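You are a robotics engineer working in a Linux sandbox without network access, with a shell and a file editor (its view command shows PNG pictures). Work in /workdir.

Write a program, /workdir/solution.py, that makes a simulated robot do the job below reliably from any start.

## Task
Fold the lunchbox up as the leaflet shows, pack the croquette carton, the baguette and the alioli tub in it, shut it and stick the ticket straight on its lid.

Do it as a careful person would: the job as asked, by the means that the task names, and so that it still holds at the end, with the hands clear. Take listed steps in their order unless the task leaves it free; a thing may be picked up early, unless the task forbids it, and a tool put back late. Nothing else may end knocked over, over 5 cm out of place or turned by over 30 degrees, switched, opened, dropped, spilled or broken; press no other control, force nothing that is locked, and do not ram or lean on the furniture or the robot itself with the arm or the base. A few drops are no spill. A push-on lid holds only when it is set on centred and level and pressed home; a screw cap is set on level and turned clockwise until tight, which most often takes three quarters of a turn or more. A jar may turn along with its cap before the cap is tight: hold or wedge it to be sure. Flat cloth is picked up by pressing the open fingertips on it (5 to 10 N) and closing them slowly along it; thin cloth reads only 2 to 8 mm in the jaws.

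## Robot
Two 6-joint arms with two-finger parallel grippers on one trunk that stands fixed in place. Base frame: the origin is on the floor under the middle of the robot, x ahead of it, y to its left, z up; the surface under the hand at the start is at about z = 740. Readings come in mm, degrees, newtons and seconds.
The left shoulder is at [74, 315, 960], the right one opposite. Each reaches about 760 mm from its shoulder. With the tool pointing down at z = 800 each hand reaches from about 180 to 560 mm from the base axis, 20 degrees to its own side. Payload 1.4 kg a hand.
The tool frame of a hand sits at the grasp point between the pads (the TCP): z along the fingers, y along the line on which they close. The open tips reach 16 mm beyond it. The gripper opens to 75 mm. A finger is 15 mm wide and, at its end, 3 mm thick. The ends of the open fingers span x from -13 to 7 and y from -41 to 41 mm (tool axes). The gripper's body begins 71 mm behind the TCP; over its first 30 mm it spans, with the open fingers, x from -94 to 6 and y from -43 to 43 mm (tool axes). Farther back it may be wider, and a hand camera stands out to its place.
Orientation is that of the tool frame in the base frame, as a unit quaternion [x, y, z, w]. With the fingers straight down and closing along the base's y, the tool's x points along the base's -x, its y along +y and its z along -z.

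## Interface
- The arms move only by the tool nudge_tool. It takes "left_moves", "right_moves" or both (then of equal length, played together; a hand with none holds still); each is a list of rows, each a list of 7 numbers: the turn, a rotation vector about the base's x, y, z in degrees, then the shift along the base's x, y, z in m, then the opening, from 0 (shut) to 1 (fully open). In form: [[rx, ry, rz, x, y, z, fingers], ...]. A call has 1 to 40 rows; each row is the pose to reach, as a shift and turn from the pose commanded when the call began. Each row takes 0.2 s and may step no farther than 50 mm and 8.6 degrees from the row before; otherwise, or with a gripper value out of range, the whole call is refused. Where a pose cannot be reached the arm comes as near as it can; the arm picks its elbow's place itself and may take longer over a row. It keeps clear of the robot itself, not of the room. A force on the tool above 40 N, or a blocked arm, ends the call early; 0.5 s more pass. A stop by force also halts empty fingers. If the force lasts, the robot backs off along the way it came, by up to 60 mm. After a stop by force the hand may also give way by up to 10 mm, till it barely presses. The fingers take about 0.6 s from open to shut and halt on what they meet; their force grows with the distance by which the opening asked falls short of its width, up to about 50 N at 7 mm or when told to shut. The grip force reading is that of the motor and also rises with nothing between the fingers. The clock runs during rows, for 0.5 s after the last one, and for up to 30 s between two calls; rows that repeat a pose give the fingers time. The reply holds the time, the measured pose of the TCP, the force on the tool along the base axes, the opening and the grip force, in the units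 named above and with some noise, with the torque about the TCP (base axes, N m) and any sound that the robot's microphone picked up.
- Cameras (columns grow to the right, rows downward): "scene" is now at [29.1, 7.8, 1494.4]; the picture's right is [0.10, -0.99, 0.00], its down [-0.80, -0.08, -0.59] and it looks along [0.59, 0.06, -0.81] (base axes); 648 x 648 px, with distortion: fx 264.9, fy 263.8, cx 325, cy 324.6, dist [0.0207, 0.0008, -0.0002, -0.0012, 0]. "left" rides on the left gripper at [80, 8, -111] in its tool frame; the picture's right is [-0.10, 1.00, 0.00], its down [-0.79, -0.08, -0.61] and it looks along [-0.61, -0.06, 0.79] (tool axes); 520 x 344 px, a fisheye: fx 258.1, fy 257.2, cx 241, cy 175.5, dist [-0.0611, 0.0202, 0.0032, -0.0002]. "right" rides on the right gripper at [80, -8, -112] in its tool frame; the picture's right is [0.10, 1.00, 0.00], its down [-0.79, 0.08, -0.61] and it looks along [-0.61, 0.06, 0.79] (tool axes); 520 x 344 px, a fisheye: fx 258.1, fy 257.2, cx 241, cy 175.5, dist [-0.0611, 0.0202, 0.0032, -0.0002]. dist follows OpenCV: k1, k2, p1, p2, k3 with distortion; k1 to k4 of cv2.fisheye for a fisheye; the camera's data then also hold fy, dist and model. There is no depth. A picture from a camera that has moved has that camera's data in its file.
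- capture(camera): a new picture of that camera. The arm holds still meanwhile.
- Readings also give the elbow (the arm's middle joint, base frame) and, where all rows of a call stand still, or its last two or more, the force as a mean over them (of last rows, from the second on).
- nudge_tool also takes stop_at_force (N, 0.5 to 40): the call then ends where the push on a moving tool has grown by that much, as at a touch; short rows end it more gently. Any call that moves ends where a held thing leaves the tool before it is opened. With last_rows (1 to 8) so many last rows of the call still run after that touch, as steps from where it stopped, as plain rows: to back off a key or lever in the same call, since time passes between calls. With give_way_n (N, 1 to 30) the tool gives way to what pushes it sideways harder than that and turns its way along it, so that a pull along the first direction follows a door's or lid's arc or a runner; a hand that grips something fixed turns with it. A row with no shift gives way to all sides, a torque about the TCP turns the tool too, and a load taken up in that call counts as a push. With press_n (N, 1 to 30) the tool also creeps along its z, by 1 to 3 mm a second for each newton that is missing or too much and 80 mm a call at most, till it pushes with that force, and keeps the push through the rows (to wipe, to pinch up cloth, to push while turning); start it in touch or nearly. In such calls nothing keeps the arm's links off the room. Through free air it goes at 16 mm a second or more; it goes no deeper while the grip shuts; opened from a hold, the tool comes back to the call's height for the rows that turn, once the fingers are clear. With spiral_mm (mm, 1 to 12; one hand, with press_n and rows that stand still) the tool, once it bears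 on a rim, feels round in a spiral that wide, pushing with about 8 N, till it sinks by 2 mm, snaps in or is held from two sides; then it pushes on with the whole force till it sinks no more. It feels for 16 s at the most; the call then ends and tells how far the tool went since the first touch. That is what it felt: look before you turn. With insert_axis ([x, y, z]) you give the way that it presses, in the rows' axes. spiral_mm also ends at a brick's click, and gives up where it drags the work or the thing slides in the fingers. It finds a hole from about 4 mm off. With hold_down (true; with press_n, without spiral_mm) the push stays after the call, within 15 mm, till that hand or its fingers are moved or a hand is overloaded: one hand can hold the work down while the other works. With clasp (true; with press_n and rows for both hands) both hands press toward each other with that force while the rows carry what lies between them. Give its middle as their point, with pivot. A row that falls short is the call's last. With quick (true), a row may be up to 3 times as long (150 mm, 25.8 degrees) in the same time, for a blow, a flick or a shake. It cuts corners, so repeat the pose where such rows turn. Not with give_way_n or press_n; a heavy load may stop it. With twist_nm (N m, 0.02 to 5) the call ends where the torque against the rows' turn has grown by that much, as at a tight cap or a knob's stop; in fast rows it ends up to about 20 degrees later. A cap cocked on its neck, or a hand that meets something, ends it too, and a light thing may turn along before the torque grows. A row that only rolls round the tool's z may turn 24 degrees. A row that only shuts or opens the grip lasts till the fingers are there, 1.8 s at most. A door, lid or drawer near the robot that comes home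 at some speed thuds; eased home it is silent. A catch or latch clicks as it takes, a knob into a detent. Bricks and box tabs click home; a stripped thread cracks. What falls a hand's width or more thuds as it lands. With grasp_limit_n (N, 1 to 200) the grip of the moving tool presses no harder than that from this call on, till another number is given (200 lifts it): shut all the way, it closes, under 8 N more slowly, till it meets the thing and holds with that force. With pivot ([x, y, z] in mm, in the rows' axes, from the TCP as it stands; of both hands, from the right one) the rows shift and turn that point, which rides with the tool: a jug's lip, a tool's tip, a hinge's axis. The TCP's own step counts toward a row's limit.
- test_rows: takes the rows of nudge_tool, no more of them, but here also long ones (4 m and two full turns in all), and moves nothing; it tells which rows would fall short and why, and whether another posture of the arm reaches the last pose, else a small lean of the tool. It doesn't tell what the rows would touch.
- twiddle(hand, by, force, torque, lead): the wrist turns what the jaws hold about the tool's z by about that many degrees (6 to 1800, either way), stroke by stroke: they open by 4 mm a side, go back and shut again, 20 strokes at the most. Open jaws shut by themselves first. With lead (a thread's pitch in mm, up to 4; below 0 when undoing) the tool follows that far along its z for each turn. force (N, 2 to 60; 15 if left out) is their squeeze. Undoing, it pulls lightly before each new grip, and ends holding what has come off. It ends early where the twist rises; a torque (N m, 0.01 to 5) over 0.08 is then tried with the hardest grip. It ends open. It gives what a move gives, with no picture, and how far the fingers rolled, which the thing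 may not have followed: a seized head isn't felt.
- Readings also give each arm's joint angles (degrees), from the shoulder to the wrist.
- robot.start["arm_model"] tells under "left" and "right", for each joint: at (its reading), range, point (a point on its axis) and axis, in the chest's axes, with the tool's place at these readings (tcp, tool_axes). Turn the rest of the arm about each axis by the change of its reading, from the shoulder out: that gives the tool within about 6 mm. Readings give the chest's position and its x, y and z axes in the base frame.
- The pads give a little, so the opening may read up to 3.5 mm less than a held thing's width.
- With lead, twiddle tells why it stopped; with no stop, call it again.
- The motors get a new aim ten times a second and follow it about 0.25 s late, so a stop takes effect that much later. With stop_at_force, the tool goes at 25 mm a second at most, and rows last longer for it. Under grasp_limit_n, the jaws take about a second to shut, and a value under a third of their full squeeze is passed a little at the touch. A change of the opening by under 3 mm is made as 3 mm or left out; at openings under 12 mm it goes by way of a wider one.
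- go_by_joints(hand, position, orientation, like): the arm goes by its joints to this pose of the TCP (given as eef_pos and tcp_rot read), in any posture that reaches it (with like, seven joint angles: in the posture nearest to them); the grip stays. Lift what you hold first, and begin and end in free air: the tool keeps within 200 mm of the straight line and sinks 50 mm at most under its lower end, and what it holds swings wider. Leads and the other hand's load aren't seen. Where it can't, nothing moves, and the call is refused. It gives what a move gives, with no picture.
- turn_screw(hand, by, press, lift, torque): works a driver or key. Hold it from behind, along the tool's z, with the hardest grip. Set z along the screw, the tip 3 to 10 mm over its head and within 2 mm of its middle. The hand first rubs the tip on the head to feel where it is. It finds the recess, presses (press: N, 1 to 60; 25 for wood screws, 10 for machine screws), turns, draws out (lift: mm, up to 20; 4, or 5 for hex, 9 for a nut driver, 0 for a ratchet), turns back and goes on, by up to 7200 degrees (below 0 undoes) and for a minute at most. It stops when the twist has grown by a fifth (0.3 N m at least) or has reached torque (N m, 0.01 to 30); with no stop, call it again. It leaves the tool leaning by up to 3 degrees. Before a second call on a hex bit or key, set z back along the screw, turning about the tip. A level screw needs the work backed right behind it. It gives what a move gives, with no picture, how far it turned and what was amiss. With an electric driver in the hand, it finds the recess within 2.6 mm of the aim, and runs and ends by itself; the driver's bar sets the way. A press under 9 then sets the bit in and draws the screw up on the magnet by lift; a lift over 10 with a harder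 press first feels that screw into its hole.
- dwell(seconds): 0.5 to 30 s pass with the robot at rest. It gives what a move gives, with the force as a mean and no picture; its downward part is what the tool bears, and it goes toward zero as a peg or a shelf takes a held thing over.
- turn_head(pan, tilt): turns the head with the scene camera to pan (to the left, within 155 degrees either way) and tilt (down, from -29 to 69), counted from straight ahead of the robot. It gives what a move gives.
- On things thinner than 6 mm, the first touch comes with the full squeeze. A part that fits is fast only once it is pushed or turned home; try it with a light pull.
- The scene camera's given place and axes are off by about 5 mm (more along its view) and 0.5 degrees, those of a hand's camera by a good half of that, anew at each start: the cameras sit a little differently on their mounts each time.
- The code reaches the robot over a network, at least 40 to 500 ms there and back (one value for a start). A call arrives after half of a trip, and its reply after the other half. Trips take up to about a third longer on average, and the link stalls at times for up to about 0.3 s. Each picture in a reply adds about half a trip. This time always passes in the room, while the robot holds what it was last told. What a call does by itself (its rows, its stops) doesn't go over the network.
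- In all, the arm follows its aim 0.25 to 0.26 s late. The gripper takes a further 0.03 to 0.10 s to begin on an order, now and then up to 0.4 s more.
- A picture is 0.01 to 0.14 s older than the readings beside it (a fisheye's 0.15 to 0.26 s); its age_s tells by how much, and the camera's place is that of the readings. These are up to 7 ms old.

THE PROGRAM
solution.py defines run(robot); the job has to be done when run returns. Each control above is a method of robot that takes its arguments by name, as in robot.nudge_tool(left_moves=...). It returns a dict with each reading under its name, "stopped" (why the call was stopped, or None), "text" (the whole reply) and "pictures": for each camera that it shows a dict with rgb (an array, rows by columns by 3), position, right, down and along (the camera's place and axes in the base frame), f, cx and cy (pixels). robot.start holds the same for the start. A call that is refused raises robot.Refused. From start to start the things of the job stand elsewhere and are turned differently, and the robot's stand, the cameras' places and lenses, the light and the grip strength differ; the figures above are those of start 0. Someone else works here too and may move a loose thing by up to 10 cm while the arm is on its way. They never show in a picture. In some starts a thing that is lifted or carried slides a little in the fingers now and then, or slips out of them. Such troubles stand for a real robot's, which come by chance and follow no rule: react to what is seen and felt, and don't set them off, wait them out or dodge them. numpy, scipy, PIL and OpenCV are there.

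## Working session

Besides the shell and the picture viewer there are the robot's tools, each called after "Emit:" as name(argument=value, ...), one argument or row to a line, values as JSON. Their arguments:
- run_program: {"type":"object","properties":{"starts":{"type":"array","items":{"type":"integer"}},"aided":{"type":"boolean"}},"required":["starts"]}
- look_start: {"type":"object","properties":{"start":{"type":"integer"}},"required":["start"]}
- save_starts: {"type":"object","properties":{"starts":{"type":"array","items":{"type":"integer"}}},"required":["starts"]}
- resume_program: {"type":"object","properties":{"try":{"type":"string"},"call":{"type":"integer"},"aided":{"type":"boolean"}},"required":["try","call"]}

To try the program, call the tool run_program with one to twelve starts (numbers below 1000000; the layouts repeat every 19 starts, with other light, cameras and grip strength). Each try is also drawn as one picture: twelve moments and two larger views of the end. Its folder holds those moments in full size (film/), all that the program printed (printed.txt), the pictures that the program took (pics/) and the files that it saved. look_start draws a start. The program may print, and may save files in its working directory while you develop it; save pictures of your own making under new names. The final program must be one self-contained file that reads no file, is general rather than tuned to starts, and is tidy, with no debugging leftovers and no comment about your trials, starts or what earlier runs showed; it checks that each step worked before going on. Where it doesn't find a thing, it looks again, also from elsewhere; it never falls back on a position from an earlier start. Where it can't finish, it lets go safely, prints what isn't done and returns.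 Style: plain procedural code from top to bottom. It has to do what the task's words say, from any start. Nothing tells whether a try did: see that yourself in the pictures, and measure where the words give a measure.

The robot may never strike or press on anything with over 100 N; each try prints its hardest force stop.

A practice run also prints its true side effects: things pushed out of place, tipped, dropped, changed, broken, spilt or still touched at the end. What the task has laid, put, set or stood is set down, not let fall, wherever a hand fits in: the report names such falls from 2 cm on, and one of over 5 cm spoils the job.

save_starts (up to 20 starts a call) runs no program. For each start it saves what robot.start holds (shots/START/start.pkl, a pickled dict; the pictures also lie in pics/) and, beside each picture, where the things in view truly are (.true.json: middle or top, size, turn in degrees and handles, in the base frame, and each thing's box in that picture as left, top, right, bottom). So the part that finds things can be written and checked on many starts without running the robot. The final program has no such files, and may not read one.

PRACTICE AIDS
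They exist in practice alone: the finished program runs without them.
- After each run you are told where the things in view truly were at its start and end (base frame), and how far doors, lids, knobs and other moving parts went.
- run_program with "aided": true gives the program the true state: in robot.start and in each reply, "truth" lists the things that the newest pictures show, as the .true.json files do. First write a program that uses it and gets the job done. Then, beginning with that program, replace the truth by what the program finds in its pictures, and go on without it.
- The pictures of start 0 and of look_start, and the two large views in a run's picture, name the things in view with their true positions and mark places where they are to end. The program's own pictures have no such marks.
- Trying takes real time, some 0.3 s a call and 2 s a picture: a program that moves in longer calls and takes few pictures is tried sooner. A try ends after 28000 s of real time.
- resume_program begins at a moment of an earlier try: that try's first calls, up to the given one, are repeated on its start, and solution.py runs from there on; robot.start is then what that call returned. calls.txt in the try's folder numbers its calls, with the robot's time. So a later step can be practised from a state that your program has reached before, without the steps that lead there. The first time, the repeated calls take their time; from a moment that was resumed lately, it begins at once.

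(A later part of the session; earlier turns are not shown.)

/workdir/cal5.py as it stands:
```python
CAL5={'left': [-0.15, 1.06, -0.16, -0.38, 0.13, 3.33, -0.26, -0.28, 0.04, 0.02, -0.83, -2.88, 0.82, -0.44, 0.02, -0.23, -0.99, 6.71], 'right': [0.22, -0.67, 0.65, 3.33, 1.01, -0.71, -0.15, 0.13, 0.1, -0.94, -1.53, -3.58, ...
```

```bash
cd /workdir && ls && wc -l *.py
```

```text
boxm.py
build.py
cal5.py
core.py
dbg.py
dry.py
e1.py
e2.py
lib0.py
lid.py
model.py
pack.py
pics
runs
shots
solution.py
start0
steps.py
tmp
    25 boxm.py
     8 build.py
     1 cal5.py
   241 core.py
    62 dbg.py
   103 dry.py
    23 e1.py
    26 e2.py
   100 lib0.py
   158 lid.py
    55 model.py
   133 pack.py
  1147 solution.py
   495 steps.py
  2577 total
```

```bash
cd /workdir && cat core.py
```

```text
import numpy as np
import cv2
from scipy.spatial.transform import Rotation
from scipy.optimize import least_squares
from scipy.ndimage import map_coordinates

HANDS = ("left", "right")
JOINTS = [0, 1, 3, 4, 5, 6]
STIFFNESS = np.array([80.0, 80.0, 80.0, 10.0, 10.0, 10.0])
FRICTION = np.array([0.4, -0.11, -0.1, 0.25, 0.64, 0.64])
FRICTION_GROWTH = np.array([0.0, 0.00343, 0.00373, 0.0091, 0.0032, 0.0])
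SAG = np.array([0.0, 0.13, 0.15, 0.0, 0.0, 0.0])
TIP = np.array([1.0, 0.0, 16.0])
DOWN = np.diag([-1.0, 1.0, -1.0])
S = {}


def vec(*v):
    return np.array(v, float)


def unit(v):
    v = np.asarray(v, float)
    return v / np.linalg.norm(v)


def rot(v):
    return cv2.Rodrigues(np.radians(np.asarray(v, float)))[0]


def rotvec(R):
    return np.degrees(Rotation.from_matrix(R).as_rotvec())


def cross(a, b):
    return np.stack([a[..., 1] * b[..., 2] - a[..., 2] * b[..., 1], a[..., 2] * b[..., 0] - a[..., 0] * b[..., 2],
                     a[..., 0] * b[..., 1] - a[..., 1] * b[..., 0]], -1)


def frame(z, x):
    z = unit(z)
    x = unit(np.asarray(x, float) - z * np.dot(x, z))
    return np.c_[x, np.cross(z, x), z]


def setup(robot):
    start = robot.start
    S.update(robot=robot, last=start)
    chest = np.array(start["chest position"])
    for hand in HANDS:
        m = start["arm_model"][hand]
        axes = np.array(m["axis"])[JOINTS]
        S[hand] = dict(at=np.array(m["at"])[JOINTS], limits=np.array(m["range"])[JOINTS],
                       points=np.array(m["point"])[JOINTS] + [0, 0, round(chest[2])],
                       axes=axes / np.linalg.norm(axes, axis=1)[:, None],
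                       tcp=np.array(m["tcp"]) + [0, 0, round(chest[2])],
                       tool=Rotation.from_matrix(np.array(m["tool_axes"]).T).as_matrix(),
                       cal=np.zeros(18), grip=min(1.0, start[hand + "_finger_gap"] / 75))
        read_joints(hand)
        S[hand].update(aim=S[hand]["q"].copy(), goal=S[hand]["q"].copy(), force=np.zeros(6))


def chain(hand, q):
    arm = S[hand]
    R, t, points, axes = np.eye(3), np.zeros(3), np.empty((6, 3)), np.empty((6, 3))
    for i in range(6):
        points[i], axes[i] = R @ arm["points"][i] + t, R @ arm["axes"][i]
        R = R @ rot(arm["axes"][i] * (q[i] - arm["at"][i]))
        t = points[i] - R @ arm["points"][i]
    return R @ arm["tcp"] + t, R @ arm["tool"], points, axes


def true_chain(hand, q, cal=None):
    cal = S[hand]["cal"] if cal is None else cal
    p, R, points, axes = chain(hand, q + cal[:6])
    B = rot(cal[12:15])
    t = points[0] + cal[15:18] - B @ points[0]
    return B @ (p + R @ TIP) + t, B @ R, points @ B.T + t, axes @ B.T


def solve(hand, p, R, q, model=true_chain):
    limits = S[hand]["limits"]
    q = q.copy()
    for _ in range(50):
        now, Rnow, points, axes = model(hand, q)
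        e = np.r_[p - now, 150 * cv2.Rodrigues(R @ Rnow.T)[0].ravel()]
        if e @ e < 4e-4:
            break
        Jm = np.r_[cross(axes, now - points).T, 150 * axes.T]
        dq = np.degrees(np.linalg.solve(Jm.T @ Jm + 30 * np.eye(6), Jm.T @ e))
        q = np.clip(q + dq * min(1, 15 / np.abs(dq).max()), limits[:, 0] + 2, limits[:, 1] - 2)
    return q, np.linalg.norm(e)


def read_joints(hand):
    r = S["last"]
    q = np.array(r[hand + "_joint angles"])[JOINTS]
    p = np.array(r[hand + "_eef_pos"])
    _, R, _, _ = chain(hand, q)
    S[hand]["q"] = solve(hand, p, R, q, chain)[0]


def tip_pose(hand):
    return true_chain(hand, S[hand]["q"])[:2]


def goal_pose(hand):
    return true_chain(hand, S[hand]["goal"])[:2]


def take(reply):
    S["last"] = reply
    for hand in HANDS:
        read_joints(hand)
    for line in reply["text"].split("\n"):
        if line.startswith("heard"):
            S["clicks"] = S.get("clicks", 0) + line.count("click")
        if not line.startswith(("time", "left_", "right_", "chest", "head", "left joints", "right joints", "stops so")):
            print("   >>", reply["time"], line)
    return reply


def send(aims, **options):
    """aims: for each hand a list of (joint aim, opening), one for each row."""
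    count = max(len(a) for a in aims.values())
    aims = {h: a + a[-1:] * (count - len(a)) for h, a in aims.items()}
    poses = {h: [chain(h, S[h]["aim"])[:2]] for h in aims}
    rows = []
    for i in range(count):
        before = {h: rows[-1][h][0] if rows else S[h]["aim"] for h in aims}
        need = 1
        for h in aims:
            (p0, R0), (p1, R1) = poses[h][-1], chain(h, aims[h][i][0])[:2]
            need = max(need, np.linalg.norm(p1 - p0) / 46, np.linalg.norm(rotvec(R1 @ R0.T)) / 8.2)
            poses[h].append((p1, R1))
        need = int(np.ceil(need))
        for k in range(1, need + 1):
            rows.append({h: (before[h] + (aims[h][i][0] - before[h]) * k / need, aims[h][i][1]) for h in aims})
    for first in range(0, len(rows), 40):
        part, moves = rows[first:first + 40], {}
        for h in aims:
            p0, R0 = chain(h, S[h]["aim"])[:2]
            moves[h + "_moves"] = []
            for row in part:
                p, R = chain(h, row[h][0])[:2]
                moves[h + "_moves"].append([*map(float, rotvec(R @ R0.T)), *map(float, (p - p0) / 1000), float(row[h][1])])
        reply = take(S["robot"].nudge_tool(**moves, **options))
        for h in aims:
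            S[h]["aim"], S[h]["grip"] = part[-1][h]
        S.setdefault("log", []).append(({h: [r[h][0] for r in part] for h in aims}, {h: S[h]["q"] for h in HANDS}, reply["time"]))
        if reply["stopped"] or "out of reach" in reply["text"]:
            for h in HANDS if reply["stopped"] else aims:
                S[h].update(aim=S[h]["q"].copy(), goal=S[h]["q"].copy(), force=np.zeros(6))
            return False
    return True


def way(p=None, R=None, grip=None, force=None, speed=150.0, rows=1, lever=0.0, torque=None):
    return dict(p=p, R=R, grip=grip, force=force, speed=speed, rows=rows, lever=lever, torque=torque)


def trace(hand, ways):
    arm = S[hand]
    q, grip, force = arm["goal"], arm["grip"], arm["force"]
    p, R = goal_pose(hand)
    out = []
    for w in ways:
        p1 = p if w["p"] is None else np.asarray(w["p"], float)
        R1 = R if w["R"] is None else w["R"]
        grip1 = grip if w["grip"] is None else w["grip"]
        force1 = np.zeros(3) if w["force"] is None else np.asarray(w["force"], float)
        force1 = np.r_[force1, np.cross(w["lever"] * R1[:, 1], force1) + (0 if w["torque"] is None else 1000 * np.asarray(w["torque"], float))]
        turn = rotvec(R1 @ R.T)
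        n = int(np.ceil(max(w["rows"], np.linalg.norm(p1 - p) / (0.2 * w["speed"]), np.linalg.norm(turn) / min(6.5, 2 + 0.04 * w["speed"]))))
        for k in np.arange(1, n + 1) / n:
            q, miss = solve(hand, p + (p1 - p) * k, rot(turn * k) @ R, q)
            if miss > 3:
                S["misses"] = S.get("misses", 0) + 1
                if S["misses"] < 6:
                    print("MISS", hand, round(miss), (p + (p1 - p) * k).round(), q.round())
                if miss > 12 and not S.get("dry"):
                    raise RuntimeError("out of reach")
            out.append((q, grip1, force + (force1 - force) * k))
        p, R, grip, force = p1, R1, grip1, force1
    return out


def push_offset(hand, q, force):
    p, _, points, axes = true_chain(hand, q)
    return np.degrees((cross(axes, p - points) @ force[:3] + axes @ force[3:]) / 1000 / STIFFNESS)


def dead_band(hand, q):
    """How far each joint's aim has to lead before the joint moves; it grows with the weight that the joint bears."""
    _, R, points, axes = chain(hand, q)
    arms = points[4] - points
    arms[4] = points[5] + 100 * R[:, 2] - points[4]
    return FRICTION + FRICTION_GROWTH * np.abs(cross(axes, arms)[:, 2])


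def compensate(hand, steps):
    arm = S[hand]
    at, aims = arm["q"].copy(), []
    for q, grip, force in steps:
        push, band = push_offset(hand, q, force), dead_band(hand, q)
        side = np.clip((q - at) / 0.06, -1, 1)
        side = np.where(np.abs(push) > 0.5 * band, np.where(np.abs(q - at) > 0.15, side, np.sign(push)), side)
        aims.append((np.clip(q + push + side * band - SAG, arm["limits"][:, 0] + 0.5, arm["limits"][:, 1] - 0.5), grip))
        at = q
    return aims


def move(left=None, right=None, **options):
    steps = {h: trace(h, w) for h, w in zip(HANDS, (left, right)) if w}
    ok = send({**S.pop("braced", {}), **{h: compensate(h, s) for h, s in steps.items()}}, **options)
    if ok:
        for h, s in steps.items():
            S[h]["goal"], _, S[h]["force"] = s[-1]
    return ok


def settle(*hands, tolerance=1.0, tries=4):
    for _ in range(tries):
        aims = {}
        for h in hands:
            arm = S[h]
            if np.linalg.norm(tip_pose(h)[0] - goal_pose(h)[0]) > tolerance:
                e = arm["goal"] - arm["q"]
                lead = arm["aim"] - arm["q"]
                loaded, band = np.sign(lead) == np.sign(e), dead_band(h, arm["q"])
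                aim = np.where(loaded & (np.abs(lead) > 0.6 * band), arm["aim"] + e, arm["goal"] + 0.9 * np.sign(e) * band - SAG)
                aims[h] = [(np.where(np.abs(e) > 0.07, aim, arm["q"] + 0.5 * lead), arm["grip"])]
        if not aims:
            return
        send(aims)


def picture(camera):
    reply = S["robot"].capture(camera=camera)
    S["truth"] = reply.get("truth")
    return reply["pictures"][camera]
```

```bash
cd /workdir && cat model.py dbg.py build.py
```

```text
TABLE = 740.0
PANELS = {}


def add_panel(name, parent, hinge, axis, outline):
    PANELS[name] = dict(parent=parent, hinge=vec(*hinge, 1.5), axis=vec(*axis, 0), outline=np.array([(u, v, 1.5) for u, v in outline]))


def mirrored(half):
    return [(u, -v) for u, v in half[::-1]]


def both_halves(half):
    return half + mirrored(half)


add_panel("base", None, (0, 0), (1, 0), both_halves([(-61.5, 103.2), (61.5, 103.2)]))
add_panel("front", "base", (-61.5, 0), (0, 1), both_halves([(-113.5, 0.01), (-116.5, 7.5), (-124.5, 11), (-124.5, 99.8), (-61.5, 99.8)]))
add_panel("back", "base", (61.5, 0), (0, -1), both_halves([(61.5, 99.8), (124.5, 99.8)]))
add_panel("lid", "back", (124.5, 0), (0, -1), both_halves([(124.5, 91.7), (244.5, 91.7)]))
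add_panel("tuck", "lid", (244.5, 0), (0, -1), both_halves([(244.5, 86), (281, 86), (291, 83.3), (298.3, 76), (301, 66)]))
for side, hand in ((1, "left"), (-1, "right")):
    for name, parent, hinge, outline in (
            ("front ear", "front", 99.8, [(-123.5, 99.8), (-121.5, 134), (-108, 156.5), (-69, 156.5), (-65, 152.5), (-65, 99.8)]),
            ("back ear", "back", 99.8, [(65, 99.8), (65, 152.5), (69, 156.5), (108, 156.5), (121.5, 134), (123.5, 99.8)]),
            ("outer", "base", 103.2, [(-63, 103.2), (-63, 166.3), (63, 166.3), (63, 103.2)]),
            ("top", hand + " outer", 166.3, [(-60, 166.3), (-60, 173.1), (60, 173.1), (60, 166.3)]),
            ("inner", hand + " top", 173.1, [(-59, 173.1), (-56.5, 234.3), (56.5, 234.3), (59, 173.1)]),
            ("wing", "lid", 91.7, [(127, 91.7), (131, 105), (141, 119), (157, 132), (179, 144.7), (220, 144.7), (238, 91.7)])):
        add_panel(hand + " " + name, parent, (0, side * hinge), (side, 0), outline if side > 0 else mirrored(outline))


def panel_frames(folds):
    frames = {"base": (np.eye(3), np.zeros(3))}
    for name, panel in PANELS.items():
        if panel["parent"]:
            R0, t0 = frames[panel["parent"]]
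            R = rot(panel["axis"] * folds.get(name, 0.0))
            frames[name] = (R0 @ R, t0 + R0 @ (panel["hinge"] - R @ panel["hinge"]))
    return frames


def at(u, v, z):
    return S["box"][0] + S["box"][1] @ vec(u, v, z)


def along(*direction):
    return S["box"][1] @ vec(*direction)


def held(camera, swing=0.0, tilt=0.0):
    """The tool over the box: camera toward that azimuth, swung toward the camera, tilted toward a finger."""
    return S["box"][1] @ rot([0, 0, camera - 180]) @ rot([tilt, 0, 0]) @ rot([0, -swing, 0]) @ DOWN


import pickle, base64
np.set_printoptions(precision=1, suppress=True, linewidth=200)
A=np.array
SHORT={'right front ear':'right front ear','left front ear':'left front ear','right back ear':'right back ear','left back ear':'left back ear','front wall':'front','back wall':'back','right outer wall':'right outer','left outer wall':'left outer','right wall top':'right top','left wall top':'left top','right inner wall':'right inner','left inner wall':'left inner','lid':'lid','tuck flap':'tuck','right lid wing':'right wing','left lid wing':'left wing'}
PIV={'lunchbox front wall':(-61.5,0),'lunchbox back wall':(61.5,0),'lunchbox left outer wall':(0,103.2),'lunchbox right outer wall':(0,-103.2)}
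def tb(p): return (p-S['box'][0])@S['box'][1]
def show(tag,*hands):
    for h in hands or HANDS:
        p,R=tip_pose(h); g,Rg=goal_pose(h)
        print(tag,'t=%.0f'%S['last']['time'],h[0],'tip',tb(p),'err',(p-g)@S['box'][1],'rot %.1f'%np.linalg.norm(rotvec(R@Rg.T)),'F',(A(S['last'][h+'_contact_force'])@S['box'][1]).round(),'M',(100*A(S['last'][h+'_moment'])@S['box'][1]).round(),'gap',S['last'][h+'_finger_gap'])
def truth_box(T):
    if 'lunchbox' not in T: return None
    b=T['lunchbox']; c=A(b['centre'][:2]); yaw=b['yaw']+90
    yaw=(yaw+90)%180-90
    P=[(0,0)]+[PIV[n] for n in PIV if n in T]; Q=[c]+[T[n]['pivot'][:2] for n in PIV if n in T]
    P=A(P,float);Q=A(Q,float)
    f=lambda x:np.r_[(P@rot([0,0,x[2]])[:2,:2].T+x[:2]-Q).ravel(),(x[2]-yaw)*1.0]
    return least_squares(f,np.r_[c,yaw]).x
def angles(tag,cams=('scene',)):
    a={};T={}
    for c in cams:
        picture(c); T.update({t['name']:t for t in S['truth'] or []})
    for t in T.values():
        if 'now' in t: a[SHORT[t['name'][9:]]]=round(t['now'])
    x=truth_box(T); S['T']=T
    print('  ##',tag,'#%d'%S['calls'],x if x is not None else '','tilt %d'%T['lunchbox']['tilt'] if x is not None and T['lunchbox']['tilt'] else '',' '.join(f"{''.join(w[0] for w in k.split()).upper() if ' ' in k else k}={v}" for k,v in sorted(a.items()) if v!=0))
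    return a
def relocate(cams=('scene',)):
    a=angles('at',cams); x=truth_box(S['T'])
    if x is not None: S['box']=(vec(x[0],x[1],740),rot([0,0,x[2]]))
    S['folds'].update(a)
    if x is not None and S['T']['lunchbox']['tilt']>6: raise RuntimeError('tipped')
class Counting:
    def __init__(s,r): s.r=r; s.start=r.start; s.Refused=r.Refused
    def __getattr__(s,n):
        f=getattr(s.r,n)
        def g(**k):
            S['calls']+=1
            return f(**k)
        return g
def run(robot):
    S['calls']=0
    if STATE:
        S.update(pickle.loads(base64.b64decode(STATE))); S.update(robot=Counting(robot),last=robot.start)
    else:
        setup(Counting(robot)); S['folds']={}
        for h in HANDS: S[h]['cal']=A(CAL5[h]); S[h]['cal'][17]+=1
    for i in range(FIRST,min(LAST+1,len(STEPS))):
        print('=====',i,STEPS[i].__name__,'call',S['calls'])
        relocate()
        STEPS[i]()
        pickle.dump({k:v for k,v in S.items() if k not in('robot','last','log','truth','T')},open('ckpt_%d.pkl'%(i+1),'wb'))
    relocate()
def spot(name):
    angles('spot',('scene',))
    if name not in S['T']: angles('spot',('left',))
    t=S['T'][name]; return t['centre'][0],t['centre'][1],t['yaw']
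def foods():
    yaw=rotvec(S['box'][1])[2]
    print('   foods',*[f"| {n[:4]} {tb(A(S['T'][n]['centre'],float))} yaw {(S['T'][n]['yaw']-yaw)%180-90:.0f} tilt {S['T'][n]['tilt']}" for n in FOODS if n in S['T']])
import sys,glob,base64,pickle
# build.py FIRST LAST [RUN]
first,last=int(sys.argv[1]),int(sys.argv[2]); state=''
if first:
    f=glob.glob('runs/%03d_*/ckpt_%d.pkl'%(int(sys.argv[3]),first))[0]; b=open(f,'rb').read(); state=base64.b64encode(b).decode()
    print('resume',f.split('/')[1],'call',pickle.loads(b)['calls'])
s=''.join(open(f).read() for f in ('core.py','model.py','steps.py','pack.py','lid.py','cal5.py','dbg.py'))
open('solution.py','w').write(s+f'\nFIRST,LAST,STATE={first},{last},"{state}"\n')
```

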